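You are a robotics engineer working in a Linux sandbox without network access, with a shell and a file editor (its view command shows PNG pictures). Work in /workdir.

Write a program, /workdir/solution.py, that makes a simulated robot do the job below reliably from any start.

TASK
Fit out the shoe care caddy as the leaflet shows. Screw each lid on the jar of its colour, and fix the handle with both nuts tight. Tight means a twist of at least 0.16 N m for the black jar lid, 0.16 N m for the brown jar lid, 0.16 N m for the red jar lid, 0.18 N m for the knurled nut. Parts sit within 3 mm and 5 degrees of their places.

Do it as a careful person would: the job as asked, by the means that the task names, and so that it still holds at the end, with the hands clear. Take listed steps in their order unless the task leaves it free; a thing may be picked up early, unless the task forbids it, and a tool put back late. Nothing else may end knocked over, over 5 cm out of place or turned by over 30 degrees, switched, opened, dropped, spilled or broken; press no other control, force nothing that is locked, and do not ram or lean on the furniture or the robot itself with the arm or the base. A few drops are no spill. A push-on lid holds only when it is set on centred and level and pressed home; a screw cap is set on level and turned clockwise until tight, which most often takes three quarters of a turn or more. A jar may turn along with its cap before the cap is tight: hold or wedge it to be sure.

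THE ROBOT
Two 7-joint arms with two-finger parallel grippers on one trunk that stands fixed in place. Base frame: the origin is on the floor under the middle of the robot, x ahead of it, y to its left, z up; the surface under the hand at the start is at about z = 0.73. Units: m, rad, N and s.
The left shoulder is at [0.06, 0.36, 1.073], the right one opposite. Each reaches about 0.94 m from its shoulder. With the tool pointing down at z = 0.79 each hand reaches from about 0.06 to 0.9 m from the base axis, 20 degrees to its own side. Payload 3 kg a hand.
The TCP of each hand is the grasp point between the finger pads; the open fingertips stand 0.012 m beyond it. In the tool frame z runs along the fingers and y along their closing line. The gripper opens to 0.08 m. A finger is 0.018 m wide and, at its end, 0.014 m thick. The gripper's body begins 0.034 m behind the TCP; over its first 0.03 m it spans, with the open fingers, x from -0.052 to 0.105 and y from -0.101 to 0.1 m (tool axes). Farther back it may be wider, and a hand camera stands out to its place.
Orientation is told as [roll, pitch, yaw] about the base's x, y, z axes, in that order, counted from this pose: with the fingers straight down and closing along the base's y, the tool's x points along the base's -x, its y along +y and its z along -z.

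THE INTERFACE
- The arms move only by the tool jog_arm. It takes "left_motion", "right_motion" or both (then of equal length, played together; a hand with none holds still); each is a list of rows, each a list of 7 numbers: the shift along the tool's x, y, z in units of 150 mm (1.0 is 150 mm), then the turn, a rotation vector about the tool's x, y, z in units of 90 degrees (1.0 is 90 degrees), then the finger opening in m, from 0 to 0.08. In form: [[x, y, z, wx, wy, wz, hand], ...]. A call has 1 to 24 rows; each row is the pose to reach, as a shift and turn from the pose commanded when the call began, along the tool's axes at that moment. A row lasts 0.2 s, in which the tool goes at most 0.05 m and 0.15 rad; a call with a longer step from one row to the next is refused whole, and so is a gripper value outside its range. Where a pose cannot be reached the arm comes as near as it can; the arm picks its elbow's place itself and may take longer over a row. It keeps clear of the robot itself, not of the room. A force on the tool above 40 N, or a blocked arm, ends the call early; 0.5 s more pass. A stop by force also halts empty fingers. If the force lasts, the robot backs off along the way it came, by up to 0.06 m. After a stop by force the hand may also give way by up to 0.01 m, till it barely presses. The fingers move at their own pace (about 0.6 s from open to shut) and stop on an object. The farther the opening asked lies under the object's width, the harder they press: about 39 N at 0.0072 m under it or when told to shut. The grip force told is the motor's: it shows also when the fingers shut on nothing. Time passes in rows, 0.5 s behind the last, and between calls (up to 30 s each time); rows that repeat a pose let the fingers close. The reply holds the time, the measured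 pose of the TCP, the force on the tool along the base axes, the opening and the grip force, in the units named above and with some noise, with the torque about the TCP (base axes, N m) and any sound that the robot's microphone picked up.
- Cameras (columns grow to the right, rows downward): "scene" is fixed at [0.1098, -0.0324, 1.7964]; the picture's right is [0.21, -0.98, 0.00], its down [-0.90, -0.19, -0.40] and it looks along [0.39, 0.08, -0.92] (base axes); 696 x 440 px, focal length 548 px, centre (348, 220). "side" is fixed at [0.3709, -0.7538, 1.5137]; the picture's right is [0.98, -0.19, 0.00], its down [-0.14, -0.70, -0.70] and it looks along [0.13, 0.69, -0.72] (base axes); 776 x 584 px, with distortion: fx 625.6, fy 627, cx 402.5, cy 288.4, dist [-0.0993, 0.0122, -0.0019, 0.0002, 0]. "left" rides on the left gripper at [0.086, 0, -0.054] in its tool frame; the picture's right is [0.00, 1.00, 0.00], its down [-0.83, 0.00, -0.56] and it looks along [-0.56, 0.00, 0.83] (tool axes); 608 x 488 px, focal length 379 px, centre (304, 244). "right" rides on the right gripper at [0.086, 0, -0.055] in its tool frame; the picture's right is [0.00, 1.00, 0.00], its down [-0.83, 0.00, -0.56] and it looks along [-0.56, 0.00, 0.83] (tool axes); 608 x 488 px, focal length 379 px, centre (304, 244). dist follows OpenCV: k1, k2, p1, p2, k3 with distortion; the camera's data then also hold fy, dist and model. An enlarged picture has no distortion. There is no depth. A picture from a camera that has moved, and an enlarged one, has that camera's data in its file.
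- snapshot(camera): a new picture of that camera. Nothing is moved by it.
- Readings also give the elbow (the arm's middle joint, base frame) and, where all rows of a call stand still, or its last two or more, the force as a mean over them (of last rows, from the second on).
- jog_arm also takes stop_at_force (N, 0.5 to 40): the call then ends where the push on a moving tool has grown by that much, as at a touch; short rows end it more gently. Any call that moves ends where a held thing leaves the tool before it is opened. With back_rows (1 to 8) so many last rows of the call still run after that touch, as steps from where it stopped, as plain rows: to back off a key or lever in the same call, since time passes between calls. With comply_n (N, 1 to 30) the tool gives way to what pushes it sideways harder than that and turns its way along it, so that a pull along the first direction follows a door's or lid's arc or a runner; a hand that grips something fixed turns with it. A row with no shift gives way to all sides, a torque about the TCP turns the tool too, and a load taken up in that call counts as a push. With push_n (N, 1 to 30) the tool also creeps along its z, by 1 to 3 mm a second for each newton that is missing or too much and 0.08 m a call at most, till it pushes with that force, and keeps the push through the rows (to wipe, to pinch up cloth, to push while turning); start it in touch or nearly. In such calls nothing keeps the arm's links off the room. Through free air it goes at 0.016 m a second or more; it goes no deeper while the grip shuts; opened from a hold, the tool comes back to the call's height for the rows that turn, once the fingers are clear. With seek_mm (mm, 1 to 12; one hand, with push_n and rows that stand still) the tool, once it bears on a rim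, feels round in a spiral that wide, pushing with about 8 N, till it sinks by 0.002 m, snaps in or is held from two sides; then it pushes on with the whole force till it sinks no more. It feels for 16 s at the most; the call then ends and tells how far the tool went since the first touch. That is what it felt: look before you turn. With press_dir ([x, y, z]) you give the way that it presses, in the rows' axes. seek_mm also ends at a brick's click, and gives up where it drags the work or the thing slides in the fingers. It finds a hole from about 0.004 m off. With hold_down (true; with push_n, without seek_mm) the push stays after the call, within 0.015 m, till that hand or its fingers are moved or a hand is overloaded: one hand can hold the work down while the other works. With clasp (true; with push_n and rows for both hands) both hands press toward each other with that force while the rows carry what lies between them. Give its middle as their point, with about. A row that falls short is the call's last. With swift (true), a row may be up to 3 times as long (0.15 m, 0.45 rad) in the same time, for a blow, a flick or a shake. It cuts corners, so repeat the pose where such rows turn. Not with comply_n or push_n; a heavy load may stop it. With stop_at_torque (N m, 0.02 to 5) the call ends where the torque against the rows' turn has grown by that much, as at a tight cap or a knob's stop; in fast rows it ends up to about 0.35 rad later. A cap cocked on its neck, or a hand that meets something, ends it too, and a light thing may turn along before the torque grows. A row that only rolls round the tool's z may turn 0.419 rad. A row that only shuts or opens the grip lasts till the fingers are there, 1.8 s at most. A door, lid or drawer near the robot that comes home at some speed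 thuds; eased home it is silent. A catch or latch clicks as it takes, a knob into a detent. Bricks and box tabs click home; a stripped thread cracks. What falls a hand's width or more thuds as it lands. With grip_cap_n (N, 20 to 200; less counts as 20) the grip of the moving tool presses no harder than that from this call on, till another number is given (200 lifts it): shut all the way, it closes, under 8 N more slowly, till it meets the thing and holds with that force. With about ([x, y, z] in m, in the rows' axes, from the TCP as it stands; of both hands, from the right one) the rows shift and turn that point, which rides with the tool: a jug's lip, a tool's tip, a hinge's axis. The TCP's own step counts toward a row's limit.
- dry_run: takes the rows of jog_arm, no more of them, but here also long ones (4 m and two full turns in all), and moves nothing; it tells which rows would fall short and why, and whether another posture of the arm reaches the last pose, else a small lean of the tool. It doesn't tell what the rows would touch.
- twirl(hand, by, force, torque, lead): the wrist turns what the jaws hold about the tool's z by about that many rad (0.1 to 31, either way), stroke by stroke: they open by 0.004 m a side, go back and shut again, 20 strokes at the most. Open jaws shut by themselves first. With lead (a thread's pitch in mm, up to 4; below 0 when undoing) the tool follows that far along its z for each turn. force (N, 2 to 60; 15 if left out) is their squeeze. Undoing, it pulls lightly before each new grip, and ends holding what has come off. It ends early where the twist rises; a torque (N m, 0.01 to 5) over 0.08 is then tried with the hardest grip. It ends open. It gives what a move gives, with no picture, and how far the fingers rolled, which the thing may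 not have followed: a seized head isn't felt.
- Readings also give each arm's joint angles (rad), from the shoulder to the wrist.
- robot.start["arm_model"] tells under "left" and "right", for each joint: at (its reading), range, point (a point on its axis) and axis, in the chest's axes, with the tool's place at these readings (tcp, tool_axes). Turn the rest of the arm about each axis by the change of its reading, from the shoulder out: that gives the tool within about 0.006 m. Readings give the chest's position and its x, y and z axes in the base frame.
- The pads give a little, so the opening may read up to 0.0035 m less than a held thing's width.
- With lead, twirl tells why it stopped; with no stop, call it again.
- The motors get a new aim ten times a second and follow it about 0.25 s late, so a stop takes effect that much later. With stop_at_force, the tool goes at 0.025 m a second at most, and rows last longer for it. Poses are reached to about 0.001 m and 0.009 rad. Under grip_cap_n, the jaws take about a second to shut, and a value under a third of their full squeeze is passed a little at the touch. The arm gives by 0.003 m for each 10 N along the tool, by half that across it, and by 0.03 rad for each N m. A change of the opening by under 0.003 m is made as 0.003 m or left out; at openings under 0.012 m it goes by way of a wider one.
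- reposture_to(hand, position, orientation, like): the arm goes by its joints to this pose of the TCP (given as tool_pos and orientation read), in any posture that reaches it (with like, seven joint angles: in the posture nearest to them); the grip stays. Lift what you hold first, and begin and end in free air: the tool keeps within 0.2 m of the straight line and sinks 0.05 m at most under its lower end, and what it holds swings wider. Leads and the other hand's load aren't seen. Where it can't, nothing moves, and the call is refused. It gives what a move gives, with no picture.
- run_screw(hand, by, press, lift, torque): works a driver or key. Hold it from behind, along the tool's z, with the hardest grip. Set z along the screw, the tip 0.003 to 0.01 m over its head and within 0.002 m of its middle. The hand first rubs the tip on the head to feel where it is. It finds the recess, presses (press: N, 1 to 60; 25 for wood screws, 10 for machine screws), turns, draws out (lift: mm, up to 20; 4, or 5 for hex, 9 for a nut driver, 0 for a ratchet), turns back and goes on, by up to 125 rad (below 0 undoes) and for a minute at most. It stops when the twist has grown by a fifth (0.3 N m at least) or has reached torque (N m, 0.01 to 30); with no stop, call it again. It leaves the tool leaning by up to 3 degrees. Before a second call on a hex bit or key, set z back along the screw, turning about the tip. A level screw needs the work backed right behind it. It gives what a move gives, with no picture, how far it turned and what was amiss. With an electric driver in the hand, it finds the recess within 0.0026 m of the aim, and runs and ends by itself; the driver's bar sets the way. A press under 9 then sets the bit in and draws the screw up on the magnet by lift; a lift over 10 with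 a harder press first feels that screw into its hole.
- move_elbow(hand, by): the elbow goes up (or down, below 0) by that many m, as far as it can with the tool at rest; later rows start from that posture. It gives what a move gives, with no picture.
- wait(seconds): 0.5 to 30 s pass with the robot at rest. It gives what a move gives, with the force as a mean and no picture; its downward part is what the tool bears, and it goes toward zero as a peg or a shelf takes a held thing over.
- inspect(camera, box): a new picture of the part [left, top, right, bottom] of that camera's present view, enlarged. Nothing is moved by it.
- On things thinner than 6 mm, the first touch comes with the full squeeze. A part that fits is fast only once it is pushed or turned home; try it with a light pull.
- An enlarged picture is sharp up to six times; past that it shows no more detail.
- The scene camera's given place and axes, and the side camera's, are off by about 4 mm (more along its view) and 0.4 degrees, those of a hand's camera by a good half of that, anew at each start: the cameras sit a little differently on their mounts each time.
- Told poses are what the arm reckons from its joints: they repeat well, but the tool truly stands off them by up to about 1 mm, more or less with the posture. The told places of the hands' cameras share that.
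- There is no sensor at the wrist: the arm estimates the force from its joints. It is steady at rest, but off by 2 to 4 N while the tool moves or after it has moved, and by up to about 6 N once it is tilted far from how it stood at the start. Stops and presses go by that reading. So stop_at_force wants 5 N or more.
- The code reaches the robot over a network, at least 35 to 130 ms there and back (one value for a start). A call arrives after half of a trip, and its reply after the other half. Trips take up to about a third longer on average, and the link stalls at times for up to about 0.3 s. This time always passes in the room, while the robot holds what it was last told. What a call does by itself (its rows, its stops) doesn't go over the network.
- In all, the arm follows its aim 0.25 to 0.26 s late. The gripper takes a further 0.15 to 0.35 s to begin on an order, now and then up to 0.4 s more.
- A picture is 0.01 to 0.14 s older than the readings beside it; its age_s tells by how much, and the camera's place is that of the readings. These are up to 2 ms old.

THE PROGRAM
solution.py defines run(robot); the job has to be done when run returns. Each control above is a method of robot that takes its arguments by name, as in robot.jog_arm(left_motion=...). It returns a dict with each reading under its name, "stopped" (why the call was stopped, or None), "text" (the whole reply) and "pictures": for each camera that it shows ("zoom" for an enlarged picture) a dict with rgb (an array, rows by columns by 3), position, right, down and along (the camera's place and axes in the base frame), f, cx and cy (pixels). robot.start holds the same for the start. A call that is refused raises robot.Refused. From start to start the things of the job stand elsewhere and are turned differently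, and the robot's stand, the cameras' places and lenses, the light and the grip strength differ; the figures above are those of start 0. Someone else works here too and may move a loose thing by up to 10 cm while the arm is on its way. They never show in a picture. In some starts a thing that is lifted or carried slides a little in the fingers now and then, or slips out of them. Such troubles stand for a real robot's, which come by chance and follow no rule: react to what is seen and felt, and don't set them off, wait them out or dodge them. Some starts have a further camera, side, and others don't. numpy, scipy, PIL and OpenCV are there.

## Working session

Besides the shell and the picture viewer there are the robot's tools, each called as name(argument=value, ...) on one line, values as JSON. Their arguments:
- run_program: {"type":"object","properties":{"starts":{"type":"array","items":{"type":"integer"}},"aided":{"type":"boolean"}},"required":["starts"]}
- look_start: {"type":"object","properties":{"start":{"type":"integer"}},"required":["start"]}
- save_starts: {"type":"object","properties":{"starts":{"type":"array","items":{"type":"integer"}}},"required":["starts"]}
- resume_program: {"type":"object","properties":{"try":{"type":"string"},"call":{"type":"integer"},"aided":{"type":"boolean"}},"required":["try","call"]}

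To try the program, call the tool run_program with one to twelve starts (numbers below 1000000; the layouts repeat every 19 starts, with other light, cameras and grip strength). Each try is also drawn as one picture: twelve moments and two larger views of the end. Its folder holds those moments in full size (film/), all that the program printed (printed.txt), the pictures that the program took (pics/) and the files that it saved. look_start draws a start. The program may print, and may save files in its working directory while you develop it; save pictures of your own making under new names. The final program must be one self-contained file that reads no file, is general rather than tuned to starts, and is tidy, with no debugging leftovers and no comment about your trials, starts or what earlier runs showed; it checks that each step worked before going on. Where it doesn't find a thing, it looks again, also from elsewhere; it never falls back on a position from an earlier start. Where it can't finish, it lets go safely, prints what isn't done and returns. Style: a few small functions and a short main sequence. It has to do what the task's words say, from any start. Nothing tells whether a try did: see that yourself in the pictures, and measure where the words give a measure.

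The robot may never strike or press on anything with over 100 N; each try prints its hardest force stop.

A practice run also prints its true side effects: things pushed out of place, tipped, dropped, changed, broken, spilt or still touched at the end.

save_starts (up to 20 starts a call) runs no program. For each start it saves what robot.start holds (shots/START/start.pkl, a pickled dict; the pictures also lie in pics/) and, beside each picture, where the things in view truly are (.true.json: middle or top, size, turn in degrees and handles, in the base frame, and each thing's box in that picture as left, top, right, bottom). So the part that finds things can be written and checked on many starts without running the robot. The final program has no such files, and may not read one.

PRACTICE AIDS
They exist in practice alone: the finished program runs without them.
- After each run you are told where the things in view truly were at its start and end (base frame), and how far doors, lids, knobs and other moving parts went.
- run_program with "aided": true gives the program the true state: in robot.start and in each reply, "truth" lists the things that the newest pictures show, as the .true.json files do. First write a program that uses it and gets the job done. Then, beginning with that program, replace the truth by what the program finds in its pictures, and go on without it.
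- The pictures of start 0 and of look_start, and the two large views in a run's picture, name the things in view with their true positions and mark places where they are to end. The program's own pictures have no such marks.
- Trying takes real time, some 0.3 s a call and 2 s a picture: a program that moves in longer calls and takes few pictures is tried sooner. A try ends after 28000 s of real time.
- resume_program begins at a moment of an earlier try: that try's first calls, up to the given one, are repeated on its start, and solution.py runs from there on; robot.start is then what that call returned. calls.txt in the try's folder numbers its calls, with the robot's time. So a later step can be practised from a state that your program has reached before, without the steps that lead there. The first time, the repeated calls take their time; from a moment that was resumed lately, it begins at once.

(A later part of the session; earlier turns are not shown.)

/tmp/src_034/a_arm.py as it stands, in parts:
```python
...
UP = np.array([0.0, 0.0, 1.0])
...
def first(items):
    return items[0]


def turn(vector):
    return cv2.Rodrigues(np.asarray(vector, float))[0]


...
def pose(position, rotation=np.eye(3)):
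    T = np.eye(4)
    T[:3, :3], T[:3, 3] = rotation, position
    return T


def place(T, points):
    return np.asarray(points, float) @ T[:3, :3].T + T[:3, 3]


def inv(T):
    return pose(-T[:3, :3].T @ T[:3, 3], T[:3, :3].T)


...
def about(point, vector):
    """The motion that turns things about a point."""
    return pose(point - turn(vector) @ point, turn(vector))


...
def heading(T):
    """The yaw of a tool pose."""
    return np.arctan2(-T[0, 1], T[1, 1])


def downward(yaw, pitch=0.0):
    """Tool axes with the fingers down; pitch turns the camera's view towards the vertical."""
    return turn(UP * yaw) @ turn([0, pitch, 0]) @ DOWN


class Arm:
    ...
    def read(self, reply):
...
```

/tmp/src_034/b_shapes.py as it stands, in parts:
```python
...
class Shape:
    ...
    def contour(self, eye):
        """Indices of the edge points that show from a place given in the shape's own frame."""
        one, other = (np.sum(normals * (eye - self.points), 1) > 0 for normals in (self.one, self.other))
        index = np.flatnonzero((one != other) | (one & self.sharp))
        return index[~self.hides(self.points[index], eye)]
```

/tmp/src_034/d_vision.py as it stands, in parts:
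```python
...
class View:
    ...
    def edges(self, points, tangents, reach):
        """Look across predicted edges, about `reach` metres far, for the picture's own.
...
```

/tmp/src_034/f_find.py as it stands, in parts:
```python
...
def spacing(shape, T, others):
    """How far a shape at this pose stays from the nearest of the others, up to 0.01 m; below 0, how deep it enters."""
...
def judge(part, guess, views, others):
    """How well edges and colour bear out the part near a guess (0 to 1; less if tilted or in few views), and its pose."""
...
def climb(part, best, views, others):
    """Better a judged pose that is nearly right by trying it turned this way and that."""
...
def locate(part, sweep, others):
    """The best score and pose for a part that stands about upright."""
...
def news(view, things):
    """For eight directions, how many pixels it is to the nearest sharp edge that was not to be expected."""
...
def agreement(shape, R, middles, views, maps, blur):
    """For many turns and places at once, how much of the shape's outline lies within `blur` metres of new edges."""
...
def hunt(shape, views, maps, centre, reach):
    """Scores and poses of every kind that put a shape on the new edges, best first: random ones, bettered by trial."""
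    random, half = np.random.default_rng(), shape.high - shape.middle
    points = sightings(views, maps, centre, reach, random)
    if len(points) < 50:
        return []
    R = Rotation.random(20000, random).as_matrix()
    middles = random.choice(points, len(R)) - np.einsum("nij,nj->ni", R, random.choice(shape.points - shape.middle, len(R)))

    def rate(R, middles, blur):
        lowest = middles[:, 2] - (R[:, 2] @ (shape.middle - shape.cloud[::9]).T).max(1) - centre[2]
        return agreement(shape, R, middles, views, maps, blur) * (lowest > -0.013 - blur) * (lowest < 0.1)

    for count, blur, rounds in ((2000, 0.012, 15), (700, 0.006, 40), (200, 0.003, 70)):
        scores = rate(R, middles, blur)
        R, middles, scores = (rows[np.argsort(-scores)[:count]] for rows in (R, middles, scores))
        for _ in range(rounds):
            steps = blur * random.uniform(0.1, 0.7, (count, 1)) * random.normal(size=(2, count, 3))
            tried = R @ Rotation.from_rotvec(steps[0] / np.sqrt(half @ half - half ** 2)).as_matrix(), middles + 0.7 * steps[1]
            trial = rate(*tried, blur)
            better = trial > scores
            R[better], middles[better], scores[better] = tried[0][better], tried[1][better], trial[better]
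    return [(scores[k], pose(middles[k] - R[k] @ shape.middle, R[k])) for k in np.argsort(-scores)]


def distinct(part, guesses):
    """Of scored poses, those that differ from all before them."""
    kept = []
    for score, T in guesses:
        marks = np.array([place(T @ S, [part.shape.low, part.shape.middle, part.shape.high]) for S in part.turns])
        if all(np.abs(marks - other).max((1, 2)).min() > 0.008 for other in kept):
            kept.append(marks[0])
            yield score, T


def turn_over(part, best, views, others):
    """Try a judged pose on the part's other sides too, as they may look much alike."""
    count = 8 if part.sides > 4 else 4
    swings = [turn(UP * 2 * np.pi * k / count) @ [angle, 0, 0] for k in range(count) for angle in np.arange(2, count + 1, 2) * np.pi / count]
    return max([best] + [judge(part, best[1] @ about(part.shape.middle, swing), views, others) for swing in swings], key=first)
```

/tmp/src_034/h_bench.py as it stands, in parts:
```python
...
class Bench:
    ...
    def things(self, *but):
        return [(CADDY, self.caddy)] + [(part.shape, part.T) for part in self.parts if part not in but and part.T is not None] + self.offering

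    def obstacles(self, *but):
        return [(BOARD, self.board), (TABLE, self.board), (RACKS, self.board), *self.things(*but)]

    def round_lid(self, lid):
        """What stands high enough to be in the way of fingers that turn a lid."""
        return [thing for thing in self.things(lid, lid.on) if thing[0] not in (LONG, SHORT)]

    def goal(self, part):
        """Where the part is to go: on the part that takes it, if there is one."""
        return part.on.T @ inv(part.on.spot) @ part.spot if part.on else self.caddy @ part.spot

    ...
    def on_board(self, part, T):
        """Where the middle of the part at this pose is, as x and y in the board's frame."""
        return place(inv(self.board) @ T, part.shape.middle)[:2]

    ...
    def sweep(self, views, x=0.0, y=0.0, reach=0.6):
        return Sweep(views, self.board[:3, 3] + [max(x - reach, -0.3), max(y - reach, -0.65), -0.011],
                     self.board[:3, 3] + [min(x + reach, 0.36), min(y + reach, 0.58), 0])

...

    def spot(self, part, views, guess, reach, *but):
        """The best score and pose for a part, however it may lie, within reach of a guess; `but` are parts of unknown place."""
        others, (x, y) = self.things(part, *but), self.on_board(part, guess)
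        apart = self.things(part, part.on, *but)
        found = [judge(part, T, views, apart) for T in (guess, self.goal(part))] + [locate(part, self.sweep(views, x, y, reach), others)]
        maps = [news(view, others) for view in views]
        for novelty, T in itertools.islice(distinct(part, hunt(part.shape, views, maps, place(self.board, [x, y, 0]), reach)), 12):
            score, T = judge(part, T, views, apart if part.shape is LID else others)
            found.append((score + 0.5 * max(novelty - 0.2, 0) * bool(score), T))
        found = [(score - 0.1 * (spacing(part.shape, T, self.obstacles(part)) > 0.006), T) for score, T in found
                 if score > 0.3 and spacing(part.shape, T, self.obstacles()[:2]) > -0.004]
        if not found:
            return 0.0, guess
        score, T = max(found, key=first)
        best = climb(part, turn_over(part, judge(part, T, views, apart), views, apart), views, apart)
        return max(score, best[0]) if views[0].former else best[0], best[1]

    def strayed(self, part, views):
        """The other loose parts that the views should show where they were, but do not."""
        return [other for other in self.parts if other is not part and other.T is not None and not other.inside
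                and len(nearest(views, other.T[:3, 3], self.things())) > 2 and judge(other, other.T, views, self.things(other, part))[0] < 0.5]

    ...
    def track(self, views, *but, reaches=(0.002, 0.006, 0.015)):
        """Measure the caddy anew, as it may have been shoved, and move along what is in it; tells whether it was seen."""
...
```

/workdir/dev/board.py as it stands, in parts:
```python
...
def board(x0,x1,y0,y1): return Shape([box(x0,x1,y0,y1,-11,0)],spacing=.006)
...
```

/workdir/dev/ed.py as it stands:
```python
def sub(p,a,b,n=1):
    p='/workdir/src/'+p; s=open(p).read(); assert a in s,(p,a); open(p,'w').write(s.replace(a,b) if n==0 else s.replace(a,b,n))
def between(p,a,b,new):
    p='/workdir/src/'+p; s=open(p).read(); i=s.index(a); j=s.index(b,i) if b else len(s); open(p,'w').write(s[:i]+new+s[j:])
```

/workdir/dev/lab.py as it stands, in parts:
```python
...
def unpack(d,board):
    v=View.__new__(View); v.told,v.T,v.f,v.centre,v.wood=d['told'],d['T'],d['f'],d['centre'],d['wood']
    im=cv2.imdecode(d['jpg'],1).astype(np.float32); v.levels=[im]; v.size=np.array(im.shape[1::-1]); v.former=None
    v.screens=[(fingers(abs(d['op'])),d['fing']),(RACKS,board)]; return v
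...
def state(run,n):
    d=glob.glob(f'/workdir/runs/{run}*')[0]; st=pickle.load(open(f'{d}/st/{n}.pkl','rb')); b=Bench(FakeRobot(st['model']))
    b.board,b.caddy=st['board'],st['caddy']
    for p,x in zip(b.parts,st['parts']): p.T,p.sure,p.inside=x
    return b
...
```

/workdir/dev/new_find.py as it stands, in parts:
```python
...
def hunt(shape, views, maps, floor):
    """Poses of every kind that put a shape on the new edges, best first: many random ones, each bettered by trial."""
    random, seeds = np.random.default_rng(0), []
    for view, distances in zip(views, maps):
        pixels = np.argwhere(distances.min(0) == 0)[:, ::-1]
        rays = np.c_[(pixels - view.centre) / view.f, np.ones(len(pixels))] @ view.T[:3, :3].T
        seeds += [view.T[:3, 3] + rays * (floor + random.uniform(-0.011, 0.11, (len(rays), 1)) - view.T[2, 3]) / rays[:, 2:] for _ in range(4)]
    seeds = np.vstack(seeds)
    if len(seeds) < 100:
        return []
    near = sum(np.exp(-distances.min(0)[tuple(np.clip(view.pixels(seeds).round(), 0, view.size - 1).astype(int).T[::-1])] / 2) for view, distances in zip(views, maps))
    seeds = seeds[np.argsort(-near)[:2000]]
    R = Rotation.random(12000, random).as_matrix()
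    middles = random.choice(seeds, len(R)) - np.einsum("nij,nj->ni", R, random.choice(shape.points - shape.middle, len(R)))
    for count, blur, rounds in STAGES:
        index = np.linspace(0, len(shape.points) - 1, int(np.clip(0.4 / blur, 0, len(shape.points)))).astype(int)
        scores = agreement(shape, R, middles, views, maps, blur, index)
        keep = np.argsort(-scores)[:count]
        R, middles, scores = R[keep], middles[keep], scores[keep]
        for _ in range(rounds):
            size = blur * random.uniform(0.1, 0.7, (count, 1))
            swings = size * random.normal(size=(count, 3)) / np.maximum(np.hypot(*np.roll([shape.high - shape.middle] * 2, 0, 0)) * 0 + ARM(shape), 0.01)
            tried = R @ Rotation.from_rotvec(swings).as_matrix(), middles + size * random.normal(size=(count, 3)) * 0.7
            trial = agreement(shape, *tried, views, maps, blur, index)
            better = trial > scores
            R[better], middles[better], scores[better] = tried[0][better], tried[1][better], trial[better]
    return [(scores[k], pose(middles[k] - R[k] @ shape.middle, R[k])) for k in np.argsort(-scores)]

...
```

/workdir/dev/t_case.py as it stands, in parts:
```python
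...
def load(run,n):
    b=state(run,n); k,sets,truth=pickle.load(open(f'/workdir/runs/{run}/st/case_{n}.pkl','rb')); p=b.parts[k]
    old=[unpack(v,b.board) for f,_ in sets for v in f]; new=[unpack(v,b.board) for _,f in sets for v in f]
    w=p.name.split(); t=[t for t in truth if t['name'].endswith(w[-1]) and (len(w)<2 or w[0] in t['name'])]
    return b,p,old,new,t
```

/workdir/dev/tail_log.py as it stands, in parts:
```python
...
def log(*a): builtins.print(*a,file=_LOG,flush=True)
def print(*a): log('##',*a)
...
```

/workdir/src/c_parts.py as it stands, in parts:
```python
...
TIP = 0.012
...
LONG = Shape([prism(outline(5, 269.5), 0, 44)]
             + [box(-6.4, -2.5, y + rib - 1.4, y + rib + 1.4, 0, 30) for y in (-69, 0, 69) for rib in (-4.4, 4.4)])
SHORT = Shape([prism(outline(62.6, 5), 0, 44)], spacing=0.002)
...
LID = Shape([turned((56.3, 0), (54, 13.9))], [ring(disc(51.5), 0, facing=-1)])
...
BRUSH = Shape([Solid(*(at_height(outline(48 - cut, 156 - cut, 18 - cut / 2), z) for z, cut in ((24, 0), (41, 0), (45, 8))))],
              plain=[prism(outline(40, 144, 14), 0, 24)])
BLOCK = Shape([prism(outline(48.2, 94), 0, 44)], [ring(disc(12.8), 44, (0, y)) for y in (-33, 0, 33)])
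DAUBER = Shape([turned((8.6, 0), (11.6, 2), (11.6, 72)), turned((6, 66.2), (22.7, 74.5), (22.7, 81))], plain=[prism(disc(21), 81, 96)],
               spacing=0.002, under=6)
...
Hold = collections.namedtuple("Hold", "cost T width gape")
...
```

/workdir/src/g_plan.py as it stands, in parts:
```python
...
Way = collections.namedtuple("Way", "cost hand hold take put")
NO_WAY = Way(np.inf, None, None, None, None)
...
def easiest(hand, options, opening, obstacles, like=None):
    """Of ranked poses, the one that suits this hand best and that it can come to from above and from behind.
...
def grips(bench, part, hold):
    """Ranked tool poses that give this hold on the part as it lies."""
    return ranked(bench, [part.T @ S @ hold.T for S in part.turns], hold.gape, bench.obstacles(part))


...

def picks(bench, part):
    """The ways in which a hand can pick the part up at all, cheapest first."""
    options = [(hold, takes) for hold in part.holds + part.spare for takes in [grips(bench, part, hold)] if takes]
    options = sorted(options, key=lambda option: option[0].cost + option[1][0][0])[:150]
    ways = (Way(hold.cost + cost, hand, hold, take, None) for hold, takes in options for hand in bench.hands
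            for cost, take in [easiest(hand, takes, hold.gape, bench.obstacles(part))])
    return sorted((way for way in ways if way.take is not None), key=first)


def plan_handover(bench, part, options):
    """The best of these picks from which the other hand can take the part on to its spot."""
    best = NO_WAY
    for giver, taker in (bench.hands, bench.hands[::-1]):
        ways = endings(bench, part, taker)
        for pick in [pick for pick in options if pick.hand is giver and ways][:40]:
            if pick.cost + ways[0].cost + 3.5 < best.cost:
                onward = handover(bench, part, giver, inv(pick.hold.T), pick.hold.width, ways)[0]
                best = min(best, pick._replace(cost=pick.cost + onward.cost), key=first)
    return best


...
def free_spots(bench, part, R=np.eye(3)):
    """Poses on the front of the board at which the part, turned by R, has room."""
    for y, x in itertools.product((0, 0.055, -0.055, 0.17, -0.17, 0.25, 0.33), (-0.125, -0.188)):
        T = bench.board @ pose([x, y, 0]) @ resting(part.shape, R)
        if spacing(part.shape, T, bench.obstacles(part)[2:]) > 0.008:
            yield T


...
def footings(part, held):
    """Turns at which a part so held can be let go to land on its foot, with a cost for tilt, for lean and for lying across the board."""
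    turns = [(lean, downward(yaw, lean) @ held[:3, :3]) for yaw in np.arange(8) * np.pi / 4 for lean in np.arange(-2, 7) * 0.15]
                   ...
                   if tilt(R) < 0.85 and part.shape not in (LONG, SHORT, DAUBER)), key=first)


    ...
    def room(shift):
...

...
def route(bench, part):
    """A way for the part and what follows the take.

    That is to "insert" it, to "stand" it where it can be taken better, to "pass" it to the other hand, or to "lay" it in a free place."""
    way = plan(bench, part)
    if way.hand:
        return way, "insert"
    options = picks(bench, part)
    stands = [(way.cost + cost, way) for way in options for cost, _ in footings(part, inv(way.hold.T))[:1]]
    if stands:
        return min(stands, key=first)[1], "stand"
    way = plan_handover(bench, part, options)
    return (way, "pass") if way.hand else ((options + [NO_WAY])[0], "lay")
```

View /tmp/p.png

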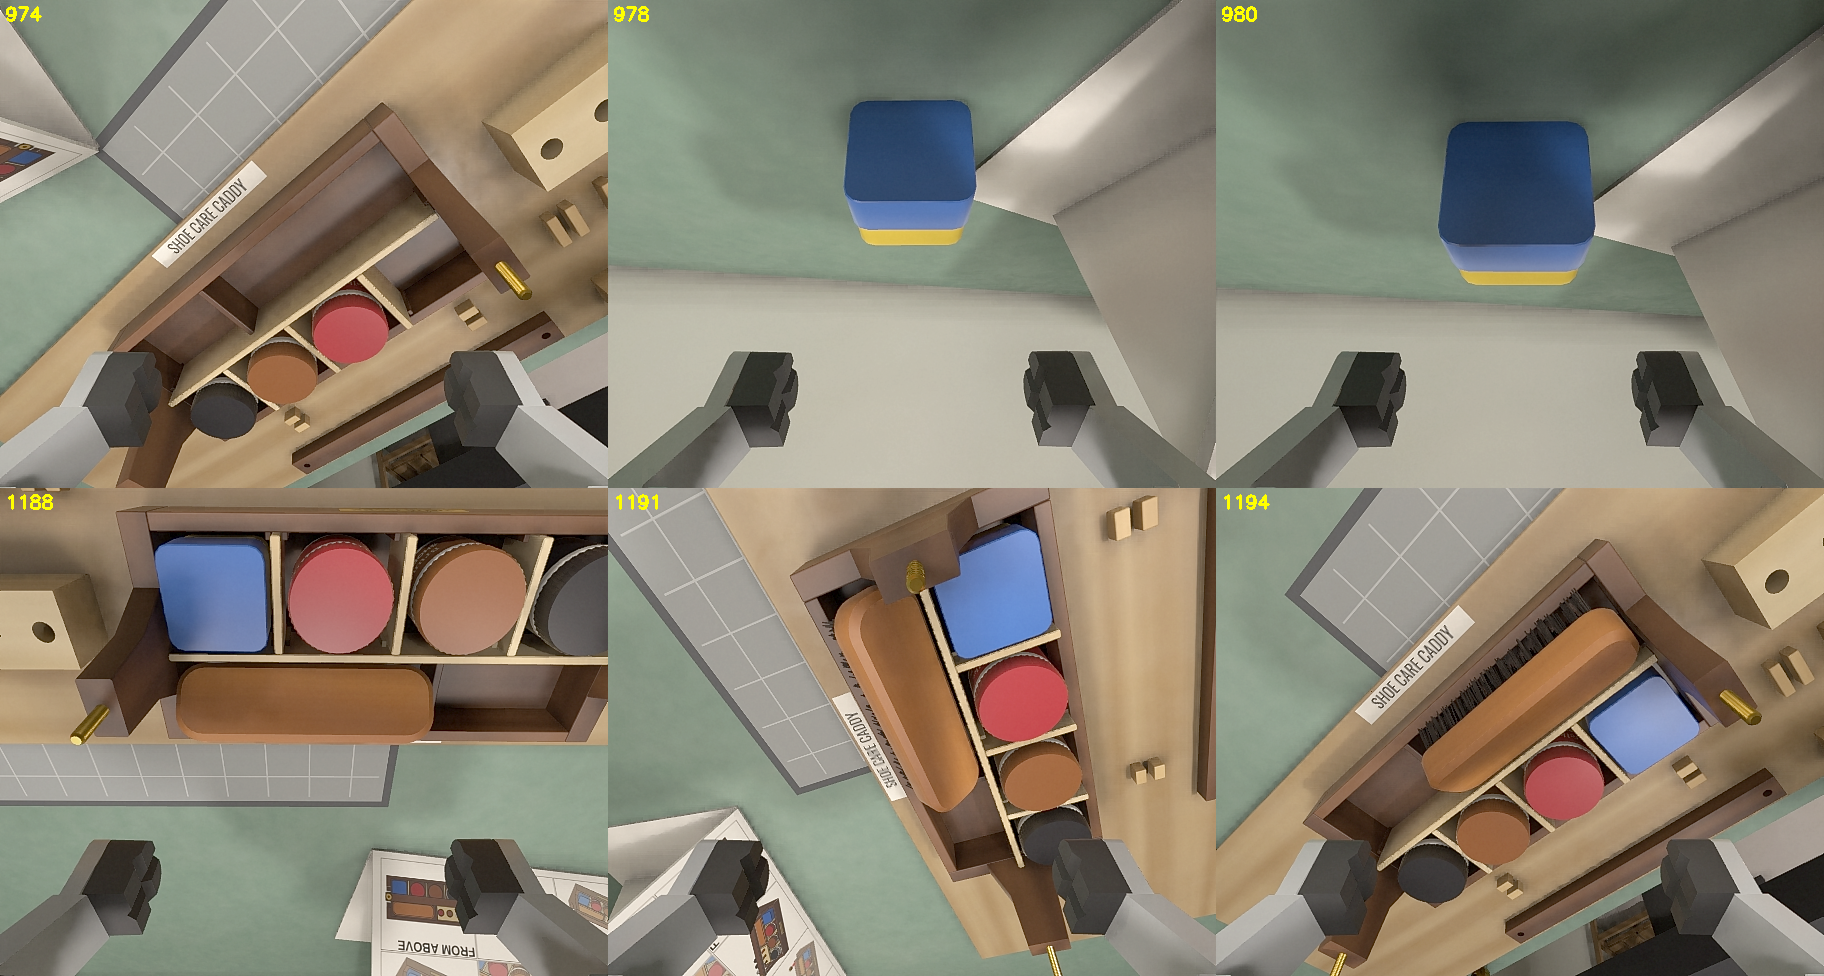

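```bash
cd /workdir; for r in runs/02[3-9]* runs/03[0-4]*; do [ -f $r/log.txt ] && grep -n -B2 "did not get there\|slipped out" $r/log.txt | grep -v "^--" | grep "jog_a\|##" | sed -e 's/jog_a //; s/  */ /g' | cut -c1-170 | sed "s|^|$(basename $r) |"; done | head -70
```

```text
023_start30 192- #133 r t=206 [ 425.4 -305.8 942. ] [-0. 0.01 -3.13] F [2 0 0] op=4.3 
023_start30 193- #134 r t=207 [ 452.1 -258.4 941.6] [-0. -0. 2.45] F [ 0 -1 -1] op=0.0 stopped in row 7 (right hand): the held thing left the tool; the commanded pose is now the meas
023_start30 194:## the short divider did not get there: stopped in row 7 (right hand): the held thing left the tool; the commanded pose is now the measured one
025_start40 170- #123 r t=191 [463. -41.1 882.9] [ 0. -0. 3.14] F [1 0 0] op=0.0 stopped in row 10 (right hand): the held thing left the tool; the commanded pose is now the measured 
025_start40 171:## the short divider did not get there: stopped in row 10 (right hand): the held thing left the tool; the commanded pose is now the measured one
028_start43 344- #242 l t=346 [542.2 304.1 856.7] [ 0. -0.01 1.26] F [-2 0 2] op=37.4 stopped in row 6 (left hand): the held thing left the tool; the commanded pose is now the measur
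028_start43 345- #243 l t=350 [529.8 399.1 856.7] [-0. 0. 1.45] F [ 0 -1 1] op=0.0 
028_start43 346:## the brown jar did not get there: None
028_start43 419- #296 l t=425 [444.9 330.8 856.3] [-0.01 -0. 3.03] F [-1 0 1] op=0.0 stopped in row 5 (left hand): the held thing left the tool; the commanded pose is now the measure
028_start43 420:## the red jar did not get there: stopped in row 5 (left hand): the held thing left the tool; the commanded pose is now the measured one
032_start30 114- #80 l t=136 [388.8 -57.9 842.9] [ 0. -0. -1.64] F [0 1 0] op=0.0 stopped in row 4 (left hand): the held thing left the tool; the commanded pose is now the measured o
032_start30 115:## the long divider did not get there: stopped in row 4 (left hand): the held thing left the tool; the commanded pose is now the measured one
032_start30 314- #214 l t=339 [487.4 44.5 851.5] [ 0. -0. -1.56] F [1 1 2] op=17.0 stopped in row 4 (left hand): the held thing left the tool; the commanded pose is now the measured 
032_start30 315:## the black jar did not get there: stopped in row 4 (left hand): the held thing left the tool; the commanded pose is now the measured one
032_start30 1006- #662 l t=1145 [ 343.6 -277.1 882.6] [ 0. -0. -0.57] F [2 0 2] op=0.0 stopped in row 4 (left hand): the held thing left the tool; the commanded pose is now the measu
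032_start30 1007:## the black dauber did not get there: stopped in row 4 (left hand): the held thing left the tool; the commanded pose is now the measured one
032_start40 1204- #807 l t=1451 [ 519.9 -219. 883.5] [-0. -0. -1.87] F [-1 1 0] op=0.0 stopped in row 13 (left hand): the held thing left the tool; the commanded pose is now the meas
032_start40 1205:## the red dauber did not get there: stopped in row 13 (left hand): the held thing left the tool; the commanded pose is now the measured one
033_start40 189- #967 r t=1814 [399.6 -6.6 802.7] [ 0.19 0.18 -1.42] F [1 1 0] op=0.0 stopped in row 3 (right hand): the held thing left the tool; the commanded pose is now the measu
033_start40 190:## the red dauber did not get there: stopped in row 3 (right hand): the held thing left the tool; the commanded pose is now the measured one
```

```bash
cd /workdir/dev; export PYTHONPATH=.:$PYTHONPATH OMP_NUM_THREADS=1; cat > /tmp/e1.py <<'E'
from ed import *
between('f_find.py','def turn_over','', '''def turn_over(part, best, views, others):
    """Try a judged pose on the part's other sides too; of those that score much alike, take the one that explains most edges."""
    count = 8 if part.sides > 4 else 4
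    swings = [turn(UP * 2 * np.pi * k / count) @ [angle, 0, 0] for k in range(count) for angle in np.arange(2, count + 1, 2) * np.pi / count]
    judged = [best] + [judge(part, best[1] @ about(part.shape.middle, swing), views, others) for swing in swings]
    alike = [(score, T) for score, T in judged if score > max(judged, key=first)[0] - 0.06]
    return max(alike, key=lambda one: (one[0] - 0.4) * sum(len(part.shape.contour(place(inv(one[1]), view.T[:3, 3]))) for view in views))
''')
between('h_bench.py','    def spot(','    def strayed', '''    def spot(self, part, views, guess, reach, *but):
        """The best score and pose for a part, however it may lie, within reach of a guess; `but` are parts of unknown place."""
        others, (x, y) = self.things(part, *but), self.on_board(part, guess)
        bare = part.shape is LID and judge(part.on, part.on.T, views, self.things(part, part.on, *but))[0] > 0.65
        apart, maps = others if bare else self.things(part, part.on, *but), [news(view, others) for view in views]
        hunted = itertools.islice(distinct(part, hunt(part.shape, views, maps, place(self.board, [x, y, 0]), reach)), 12)
        found = [judge(part, T, views, apart) for T in (guess, self.goal(part))] + [locate(part, self.sweep(views, x, y, reach), others)]
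        found += [judge(part, T, views, apart if part.shape is LID else others) for T in hunted]

        def merit(score, T):
            novelty = agreement(part.shape, T[None, :3, :3], place(T, [part.shape.middle]), views, maps, 0.003)[0]
            return score + 0.5 * max(novelty - 0.2, 0) - 0.1 * (spacing(part.shape, T, self.obstacles(part)) > 0.006), T

        found = [merit(score, T) for score, T in found if score > 0.2 and spacing(part.shape, T, self.obstacles()[:2]) > -0.004]
        score, T = max(found + [(0.0, guess)], key=first)
        if score < 0.3:
            return 0.0, guess
        best = climb(part, turn_over(part, judge(part, T, views, apart), views, apart), views, apart)
        return max(score, best[0]) if views[0].former else best[0], best[1]

''')
sub('f_find.py','''    """Scores and poses of every kind that put''','''    """Poses of every kind that put''')
sub('f_find.py','return [(scores[k], pose(middles[k] - R[k] @ shape.middle, R[k])) for k in np.argsort(-scores)]','return [pose(middles[k] - R[k] @ shape.middle, R[k]) for k in np.argsort(-scores)]')
sub('f_find.py','"""Of scored poses, those that differ from all before them."""','"""The poses that differ from all before them."""')
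sub('f_find.py','    for score, T in guesses:\n        marks','    for T in guesses:\n        marks')
sub('f_find.py','            yield score, T\n','            yield T\n')
sub('h_bench.py','not in (LONG, SHORT)]','not in (LONG, SHORT, BRUSH, BLOCK)]')
sub('g_plan.py','''    for y, x in itertools.product((0, 0.055, -0.055, 0.17, -0.17, 0.25, 0.33), (-0.125, -0.188)):
        T = bench.board @ pose([x, y, 0])''','''    middle = [(0.25, 0), (-0.25, 0)] * (part.shape is DAUBER)
    for y, x in [*middle, *itertools.product((0, 0.055, -0.055, 0.17, -0.17, 0.25, 0.33), (-0.125, -0.188))]:
        T = bench.board @ pose([x, y, 0])''')
sub('g_plan.py','"""Poses on the front of the board at which the part, turned by R, has room."""','"""Poses on the board at which the part, turned by R, has room: in front, or away from the edge if it rolls easily."""')
between('g_plan.py','def picks(','def plan_handover','''def pinches(part):
    """Holds from straight above on a part that lies askew, wherever two of its edges face each other."""
    middle = place(part.T, part.shape.middle)
    for yaw, side, height in itertools.product(np.arange(24) * np.pi / 12, (0, -0.02, 0.02, -0.05, 0.05), (0, 0.008, 0.016, 0.024)):
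        T = inv(part.T) @ pose(middle + UP * height, downward(yaw)) @ pose([side, 0, 0])
        points = place(inv(T), part.shape.cloud)
        points = points[(np.abs(points[:, 0]) < 0.009) & (points[:, 2] < TIP)]
        if len(points) > 4:
            one, other = points[np.argsort(points[:, 1])[[0, -1]]]
            width = other[1] - one[1]
            if np.linalg.norm((other - one)[::2]) / 0.8 < width < 0.07 and min(one[2], other[2]) > -TIP:
                yield Hold(20 * (abs(side) + height + width), T @ pose([0, one[1] + width / 2, 0]), width, width + 0.009)


def picks(bench, part, holds):
    """The ways in which a hand can pick the part up at all by these holds, cheapest first."""
    options = [(hold, takes) for hold in holds for takes in [grips(bench, part, hold)] if takes]
    options = sorted(options, key=lambda option: option[0].cost + option[1][0][0])[:150]
    ways = (Way(hold.cost + cost, hand, hold, take, None) for hold, takes in options for hand in bench.hands
            for cost, take in [easiest(hand, takes, hold.gape, bench.obstacles(part))])
    return sorted((way for way in ways if way.take is not None), key=first)


''')
between('g_plan.py','    options = picks(bench, part)\n','', '''    options = picks(bench, part, part.holds + part.spare)
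    if not options:
        return (picks(bench, part, pinches(part)) + [NO_WAY])[0], "lay"
    stands = [(way.cost + cost, way) for way in options for cost, _ in footings(part, inv(way.hold.T))[:1]]
    if stands:
        return min(stands, key=first)[1], "stand"
    way = plan_handover(bench, part, options)
    return (way, "pass") if way.hand else (options[0], "lay")
''')
E
python3 /tmp/e1.py; cat t_case.py; ls ../runs/034_start96/st | tr '\n' ' '; ls ../runs/034_start78/st | tr '\n' ' '
```

```text
from lab import *
def cases():
    out=[]
    for run in ('031_start76','031_start77'):
        out+=[(run,n) for n in sorted(int(f.split('_')[-1][:-4]) for f in glob.glob(f'/workdir/runs/{run}/st/case_*.pkl'))]
    return out
def load(run,n):
    b=state(run,n); k,sets,truth=pickle.load(open(f'/workdir/runs/{run}/st/case_{n}.pkl','rb')); p=b.parts[k]
    old=[unpack(v,b.board) for f,_ in sets for v in f]; new=[unpack(v,b.board) for _,f in sets for v in f]
    w=p.name.split(); t=[t for t in truth if t['name'].endswith(w[-1]) and (len(w)<2 or w[0] in t['name'])]
    return b,p,old,new,t
1001.pkl 1032.pkl 1047.pkl 1115.pkl 1148.pkl 1179.pkl 1194.pkl 121.pkl 1225.pkl 1256.pkl 1271.pkl 1287.pkl 1319.pkl 1343.pkl 1384.pkl 1415.pkl 1449.pkl 145.pkl 1464.pkl 1482.pkl 1497.pkl 1515.pkl 1530.pkl 1548.pkl 1563.pkl 1578.pkl 1580.pkl 1612.pkl 1659.pkl 169.pkl 1693.pkl 1758.pkl 1795.pkl 1811.pkl 1842.pkl 1857.pkl 1859.pkl 1874.pkl 1905.pkl 1939.pkl 1954.pkl 1972.pkl 1987.pkl 2005.pkl 2020.pkl 2038.pkl 204.pkl 2053.pkl 2068.pkl 2070.pkl 2102.pkl 2153.pkl 2200.pkl 2227.pkl 2267.pkl 2305.pkl 2348.pkl 2405.pkl 246.pkl 273.pkl 307.pkl 354.pkl 37.pkl 389.pkl 420.pkl 435.pkl 478.pkl 502.pkl 538.pkl 667.pkl 70.pkl 704.pkl 762.pkl 800.pkl 878.pkl 896.pkl 928.pkl 959.pkl 97.pkl 974.pkl views_1001.pkl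 views_1032.pkl views_1047.pkl views_1148.pkl views_1179.pkl views_1194.pkl views_1225.pkl views_1256.pkl views_1271.pkl views_1319.pkl views_1384.pkl views_1415.pkl views_1449.pkl views_1464.pkl views_1482.pkl views_1497.pkl views_1515.pkl views_1530.pkl views_1548.pkl views_1563.pkl views_1578.pkl views_1612.pkl views_1693.pkl views_1758.pkl views_1811.pkl views_1842.pkl views_1857.pkl views_1874.pkl views_1905.pkl views_1939.pkl views_1954.pkl views_1972.pkl views_1987.pkl views_2005.pkl views_2020.pkl views_2038.pkl views_204.pkl views_2053.pkl views_2068.pkl views_2102.pkl views_2153.pkl views_22.pkl views_2200.pkl views_2267.pkl views_2305.pkl views_2405.pkl views_246.pkl views_307.pkl views_37.pkl views_389.pkl views_420.pkl views_435.pkl views_478.pkl views_538.pkl views_55.pkl views_70.pkl views_704.pkl views_800.pkl views_896.pkl views_928.pkl views_959.pkl views_974.pkl 1019.pkl 1051.pkl 1075.pkl 1109.pkl 1153.pkl 1190.pkl 121.pkl 145.pkl 1450.pkl 1481.pkl 1496.pkl 1530.pkl 1548.pkl 1563.pkl 1581.pkl 1596.pkl 1614.pkl 1629.pkl 1647.pkl 1649.pkl 1686.pkl 169.pkl 1717.pkl 1735.pkl 1873.pkl 204.pkl 2137.pkl 2171.pkl 244.pkl 2491.pkl 2506.pkl 2537.pkl 2552.pkl 2616.pkl 2647.pkl 2678.pkl 268.pkl 2709.pkl 2728.pkl 2758.pkl 2773.pkl 2804.pkl 2819.pkl 2853.pkl 2871.pkl 2886.pkl 2904.pkl 2919.pkl 2937.pkl 2952.pkl 2970.pkl 2972.pkl 300.pkl 3044.pkl 3061.pkl 3078.pkl 3095.pkl 3097.pkl 3115.pkl 3146.pkl 3180.pkl 3195.pkl 3210.pkl 3228.pkl 3246.pkl 3261.pkl 3279.pkl 3281.pkl 348.pkl 37.pkl 383.pkl 427.pkl 459.pkl 476.pkl 507.pkl 522.pkl 539.pkl 570.pkl 585.pkl 602.pkl 633.pkl 648.pkl 650.pkl 682.pkl 70.pkl 709.pkl 791.pkl 826.pkl 881.pkl 914.pkl 945.pkl 960.pkl 97.pkl views_1051.pkl views_1109.pkl views_1190.pkl views_1450.pkl views_1481.pkl views_1496.pkl views_1530.pkl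 views_1548.pkl views_1563.pkl views_1581.pkl views_1596.pkl views_1614.pkl views_1629.pkl views_1647.pkl views_1686.pkl views_1717.pkl views_1735.pkl views_1873.pkl views_204.pkl views_2171.pkl views_22.pkl views_244.pkl views_2491.pkl views_2506.pkl views_2537.pkl views_2552.pkl views_2616.pkl views_2647.pkl views_2678.pkl views_2709.pkl views_2773.pkl views_2804.pkl views_2819.pkl views_2853.pkl views_2871.pkl views_2886.pkl views_2904.pkl views_2919.pkl views_2937.pkl views_2952.pkl views_2970.pkl views_300.pkl views_3044.pkl views_3061.pkl views_3078.pkl views_3095.pkl views_3115.pkl views_3146.pkl views_3180.pkl views_3195.pkl views_3210.pkl views_3228.pkl views_3246.pkl views_3261.pkl views_3279.pkl views_37.pkl views_383.pkl views_459.pkl views_476.pkl views_507.pkl views_522.pkl views_539.pkl views_55.pkl views_570.pkl views_585.pkl views_602.pkl views_633.pkl views_648.pkl views_682.pkl views_70.pkl views_709.pkl views_826.pkl views_914.pkl views_945.pkl views_960.pkl 
```

```bash
cd /workdir/dev; export PYTHONPATH=.:$PYTHONPATH OMP_NUM_THREADS=1; cat > t_close.py <<'E'
from lab import *
import re
run=sys.argv[1]; d=glob.glob(f'/workdir/runs/{run}*')[0]; only=sys.argv[2:]
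L=open(d+'/log.txt').read().split('\n'); n=0; cur=None
for i,l in enumerate(L):
    m=re.match(r' #(\d+) ',l); n=int(m.group(1)) if m else n
    m=re.match(r'  spot (.*) guess (\[.*?\]) reach (\S+) but (\[.*?\]) -> (.*)',l)
    if not m or float(m.group(3))>.5 or not L[i+1].startswith('   truth') or (only and str(n) not in only): continue
    if not os.path.exists(f'{d}/st/views_{n}.pkl'): continue
    b=state(run,n); g=np.array(m.group(2).strip('[]').split(),float)/1000
    ps=[p for p in b.parts if p.name==m.group(1)]; p=next((p for p in ps if not p.inside),ps[0])
    vs=[unpack(v,b.board) for v in pickle.load(open(f'{d}/st/views_{n}.pkl','rb'))[1]]
    b.track(vs,p); guess=p.T if p.T is not None and np.abs(b.on_board(p,p.T)-g).max()<.003 else b.board@pose([*g,0])
    t=time.time(); s,T=b.spot(p,vs,guess,float(m.group(3)),*b.strayed(p,vs))
    print(n,p.name,'was',m.group(5),'| now',f'{s:.2f}',(place(inv(b.board)@T,p.shape.middle)*1000).round(),(b.board[:3,:3].T@T[:3,:3])[2].round(2),f'{time.time()-t:.0f}s',flush=True)
E
(python3 t_close.py 034_start78 204 244 300 383 459 522 682 709 826 960 1051 1109 1190 1735 2171 2552 > /tmp/a.txt 2>&1 &) ; python3 t_close.py 034_start96 > /tmp/b.txt 2>&1; sleep 20; cat /tmp/a.txt /tmp/b.txt
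```

```text
204 brown lid was 0.88 [ 40. 215.   8.] [-0.01  0.02  1.  ] 13s | now 0.87 [ 40. 215.   8.] [0.02 0.01 1.  ] 16s
244 black jar was 0.81 [-130.   -1.   25.] [-0. -0.  1.] 16s | now 0.81 [-130.   -1.   25.] [ 0. -0.  1.] 19s
300 brown jar was 0.74 [143. 139.  17.] [0.95 0.32 0.01] 21s | now 0.74 [143. 139.  18.] [0.99 0.11 0.01] 24s
383 red jar was 0.74 [-114.  273.   28.] [ 0.64  0.77 -0.  ] 19s | now 0.74 [-114.  273.   28.] [ 0.58  0.82 -0.  ] 24s
459 black lid was 0.69 [-28. 104.  47.] [ 0.12 -0.11  0.99] 16s | now 0.00 [ 91. 145.  83.] [-0.11 -0.04  0.99] 8s
522 black lid was 0.66 [-28. 102.  48.] [0.03 0.11 0.99] 17s | now 0.00 [-28. 104.  47.] [ 0.12 -0.11  0.99] 9s
682 brown lid was 0.81 [114. 200.   5.] [ 0.17 -0.27 -0.95] 20s | now 0.81 [114. 199.   5.] [ 0.28  0.15 -0.95] 19s
709 brown lid was 0.84 [114. 199.   5.] [ 0.28  0.16 -0.95] 16s | now 0.83 [114. 199.   5.] [ 0.25  0.21 -0.95] 16s
826 black lid was 0.70 [-28. 102.  48.] [-0.03  0.12  0.99] 19s | now 0.41 [30. 54. 97.] [ 0.51 -0.17  0.85] 16s
960 sponge was 0.68 [ 41. -89.  53.] [-0.    0.57  0.82] 14s | now 0.70 [ 41. -89.  53.] [-0.57 -0.01  0.82] 14s
1051 brush was 0.87 [ 107. -117.   46.] [ 0.   -0.37  0.93] 21s | now 0.86 [ 107. -117.   46.] [-0.    0.37  0.93] 21s
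1109 dauber block was 0.88 [145. -23.  17.] [-0.25 -0.   -0.97] 11s | now 0.86 [145. -23.  17.] [ 0.25 -0.    0.97] 11s
1190 black lid was 0.65 [-27. 101.  47.] [-0.08  0.19  0.98] 13s | now 0.00 [-28. 102.  48.] [-0.03  0.12  0.99] 7s
1735 black dauber was 0.00 [-129.    2.   51.] [-0. -0.  1.] 10s | now 0.36 [-170.   35.   20.] [-0.86  0.47 -0.18] 22s
2171 red dauber was 0.81 [ -59. -350.    9.] [0.37 0.92 0.08] 21s | now 0.81 [ -59. -350.    9.] [ 0.94 -0.34  0.08] 19s
2552 black lid was 0.72 [151. 142.  -5.] [ 0.01 -0.08 -1.  ] 15s | now 0.72 [151. 142.  -5.] [ 0.07 -0.04 -1.  ] 16s
204 black jar was 0.73 [-92. 245.  29.] [ 0.79 -0.61 -0.01] 21s | now 0.73 [-92. 245.  29.] [ 0.89  0.45 -0.01] 25s
246 black jar was 0.87 [-122.    9.   25.] [-0. -0.  1.] 17s | now 0.87 [-122.    9.   25.] [-0.  0.  1.] 20s
307 brown jar was 0.75 [160.  75.  14.] [-0.01 -0.01 -1.  ] 20s | now 0.75 [160.  75.  14.] [-0.01  0.   -1.  ] 24s
435 nut was 0.78 [-225.  376.    1.] [-0.26  0.71  0.66] 14s | now 0.76 [-225.  376.    1.] [0.75 0.12 0.66] 14s
478 red jar was 0.87 [-132.    4.   25.] [0. 0. 1.] 18s | now 0.87 [-132.    4.   25.] [0. 0. 1.] 18s
538 black lid was 0.77 [-109.  123.   16.] [ 0.29  0.18 -0.94] 16s | now 0.81 [-109.  123.   16.] [ 0.24 -0.25 -0.94] 15s
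704 brown lid was 0.91 [-108.  153.    8.] [-0.01 -0.01  1.  ] 13s | now 0.90 [-108.  153.    8.] [-0.02  0.01  1.  ] 15s
800 red lid was 0.88 [-129.  -13.    7.] [ 0.  0. -1.] 17s | now 0.88 [-129.  -13.    7.] [-0.  0. -1.] 15s
896 sponge was 0.70 [136.  -6.  18.] [-0.28 -0.    0.96] 11s | now 0.70 [136.  -6.  18.] [-0.    0.28  0.96] 15s
974 sponge was 0.67 [319. -72.  17.] [ 0.    1.   -0.03] 14s | now 0.67 [319. -72.  17.] [ 1.   -0.   -0.03] 14s
1047 sponge was 0.68 [319. -72.  17.] [ 0.    1.   -0.03] 13s | now 0.68 [319. -72.  17.] [ 0.    1.   -0.03] 13s
1194 brush was 0.82 [ 39. -54.  49.] [0.64 0.   0.77] 19s | now 0.82 [ 39. -54.  49.] [0.64 0.   0.77] 20s
1271 brush was 0.64 [ 37. -49.  49.] [ 0.67 -0.   -0.74] 24s | now 0.61 [ 37. -49.  48.] [0.62 0.   0.78] 21s
1319 dauber block was 0.92 [  31. -235.   21.] [-0.  0.  1.] 10s | now 0.92 [  31. -235.   21.] [-0.  0.  1.] 10s
1612 brush was 0.42 [108. -51.  26.] [-0.92 -0.01 -0.39] 13s | now 0.45 [ 43. -53.  79.] [-0.55  0.    0.83] 15s
1693 red dauber was 0.79 [ 120. -157.    4.] [ 0.78 -0.62 -0.08] 16s | now 0.79 [ 120. -157.    4.] [-1.   -0.04 -0.08] 19s
1857 brush was 0.68 [ 30. -48.  31.] [1.   0.   0.02] 19s | now 0.54 [ 31. -49.  33.] [-0.01  0.01  1.  ] 21s
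2102 handle was 0.92 [-153.   10.    8.] [ 0.01 -0.    1.  ] 12s | now 0.91 [-153.   10.    8.] [-0.01  0.    1.  ] 13s
2153 handle was 0.79 [-188.   25.    7.] [-0.  0.  1.] 12s | now 0.95 [-187.   -0.    7.] [-0.  0.  1.] 12s
2200 handle was 0.88 [ 29. -43.  63.] [ 0.08 -0.09  0.99] 19s | now 0.88 [ 29. -43.  63.] [ 0.08 -0.09  0.99] 23s
2267 nut was 0.89 [-183.  168.    8.] [ 0.01 -0.    1.  ] 14s | now 0.88 [-183.  168.    8.] [ 0.01 -0.    1.  ] 12s
2305 nut was 0.85 [-60. 174.   8.] [0.01 0.   1.  ] 14s | now 0.84 [-60. 174.   8.] [-0.01 -0.01  1.  ] 13s
2405 nut was 0.86 [-24. -39.  68.] [-0. -0.  1.] 15s | now 0.85 [-24. -39.  68.] [-0.  0.  1.] 16s
```

```bash
cd /workdir/dev; export PYTHONPATH=.:$PYTHONPATH OMP_NUM_THREADS=1; cat > /tmp/t2.py <<'E'
from lab import *
for run,ns in (('034_start78',(459,522,682,826,1051,2491,2616,2647,2678)),('034_start96',(538,704,800,896,1194,1758,2200))):
    d=glob.glob(f'/workdir/runs/{run}*')[0]
    for n in ns:
        b=state(run,n); vs=[unpack(v,b.board) for v in pickle.load(open(f'{d}/st/views_{n}.pkl','rb'))[1]]; b.track(vs)
        print(run,n,[(p.name[:5],'on' if p.T is not None and np.abs(b.on_board(p,p.T)-b.on_board(p.on,p.on.T)).max()<.005 else 'off',round(judge(p.on,p.on.T,vs,b.things(p,p.on))[0],2),round(judge(p,b.goal(p),vs,b.things(p,p.on))[0],2)) for p in b.parts[7:10]])
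b=state('034_start96',1194); p=b.parts[11]; vs=[unpack(v,b.board) for v in pickle.load(open(f'{d}/st/views_1194.pkl','rb'))[1]]
b.track(vs,p); s,p.T=b.spot(p,vs,b.goal(p),.14); t=time.time(); H=list(pinches(p)); print(s,len(H),time.time()-t)
w,step=route(b,p); print(step,w.cost,w.hold and (w.hold.width,w.hold.cost),w.hand and (place(inv(b.board),w.take[:3,3])*1000,heading(w.take)),time.time()-t)
E
python3 /tmp/t2.py
```

```text
034_start78 459 [('black', 'off', np.float64(0.83), np.float64(0.66)), ('brown', 'off', np.float64(0.74), np.float64(0.58)), ('red l', 'off', np.float64(0.63), np.float64(-0.0))]
034_start78 522 [('black', 'on', np.float64(0.78), np.float64(0.65)), ('brown', 'off', np.float64(0.83), np.float64(0.63)), ('red l', 'off', np.float64(0.82), np.float64(0.67))]
034_start78 682 [('black', 'on', np.float64(0.82), np.float64(0.71)), ('brown', 'off', np.float64(0.73), np.float64(0.53)), ('red l', 'off', np.float64(0.6), np.float64(0.51))]
034_start78 826 [('black', 'on', np.float64(0.82), np.float64(0.71)), ('brown', 'on', np.float64(0.44), np.float64(0.67)), ('red l', 'off', np.float64(0.74), np.float64(0.51))]
034_start78 1051 [('black', 'on', np.float64(0.7), np.float64(-0.0)), ('brown', 'on', np.float64(0.5), np.float64(0.69)), ('red l', 'on', np.float64(0.52), np.float64(0.85))]
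034_start78 2491 [('black', 'on', np.float64(0.8), np.float64(0.69)), ('brown', 'on', np.float64(0.41), np.float64(0.76)), ('red l', 'on', np.float64(0.41), np.float64(0.74))]
034_start78 2616 [('black', 'on', np.float64(0.34), np.float64(0.75)), ('brown', 'on', np.float64(0.44), np.float64(0.76)), ('red l', 'on', np.float64(0.42), np.float64(0.73))]
034_start78 2647 [('black', 'on', np.float64(0.36), np.float64(0.76)), ('brown', 'on', np.float64(0.42), np.float64(0.7)), ('red l', 'on', np.float64(0.43), np.float64(0.74))]
034_start78 2678 [('black', 'on', np.float64(0.38), np.float64(0.75)), ('brown', 'on', np.float64(0.44), np.float64(0.78)), ('red l', 'on', np.float64(0.41), np.float64(0.77))]
034_start96 538 [('black', 'off', np.float64(0.84), np.float64(0.65)), ('brown', 'off', np.float64(0.84), np.float64(0.65)), ('red l', 'off', np.float64(0.85), np.float64(0.67))]
034_start96 704 [('black', 'on', np.float64(0.47), np.float64(0.81)), ('brown', 'off', np.float64(0.86), np.float64(0.63)), ('red l', 'off', np.float64(0.86), np.float64(0.59))]
034_start96 800 [('black', 'on', np.float64(0.45), np.float64(0.86)), ('brown', 'on', np.float64(0.45), np.float64(0.84)), ('red l', 'off', np.float64(0.48), np.float64(0.36))]
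034_start96 896 [('black', 'on', np.float64(0.49), np.float64(0.84)), ('brown', 'on', np.float64(0.45), np.float64(0.86)), ('red l', 'on', np.float64(0.44), np.float64(0.84))]
034_start96 1194 [('black', 'on', np.float64(0.5), np.float64(0.77)), ('brown', 'on', np.float64(0.48), np.float64(0.85)), ('red l', 'on', np.float64(0.46), np.float64(0.85))]
034_start96 1758 [('black', 'on', np.float64(0.45), np.float64(0.85)), ('brown', 'on', 0.0, np.float64(0.87)), ('red l', 'on', np.float64(0.47), np.float64(0.86))]
034_start96 2200 [('black', 'on', np.float64(0.45), np.float64(0.86)), ('brown', 'on', np.float64(0.33), np.float64(0.29)), ('red l', 'on', np.float64(0.47), np.float64(0.75))]
0.8230987047992228 242 0.02805304527282715
lay 1.8010690922757382 (np.float64(0.027821832435792636), np.float64(1.0364366487158527)) (array([ 47.9838, -49.3704,  72.8509]), np.float64(2.094395102393195)) 6.806381702423096
```

```bash
cd /workdir/dev; export PYTHONPATH=.:$PYTHONPATH OMP_NUM_THREADS=1; cat > /tmp/e2.py <<'E'
from ed import *
old=open('/tmp/src_034/g_plan.py').read()
between('g_plan.py','def pinches(','def plan_handover',old[old.index('def picks('):old.index('def plan_handover')])
between('g_plan.py','    options = picks(bench, part, part.holds','',old[old.index('    options = picks(bench, part)\n'):])
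sub('h_bench.py','*but))[0] > 0.65','*but))[0] > 0.58')
E
python3 /tmp/e2.py; diff /tmp/src_034/g_plan.py ../src/g_plan.py; cd ..; dev/mk.sh log; cp -r src /tmp/src_035
```

```text
163,164c163,165
<     """Poses on the front of the board at which the part, turned by R, has room."""
<     for y, x in itertools.product((0, 0.055, -0.055, 0.17, -0.17, 0.25, 0.33), (-0.125, -0.188)):
---
>     """Poses on the board at which the part, turned by R, has room: in front, or away from the edge if it rolls easily."""
>     middle = [(0.25, 0), (-0.25, 0)] * (part.shape is DAUBER)
>     for y, x in [*middle, *itertools.product((0, 0.055, -0.055, 0.17, -0.17, 0.25, 0.33), (-0.125, -0.188))]:
ok
```

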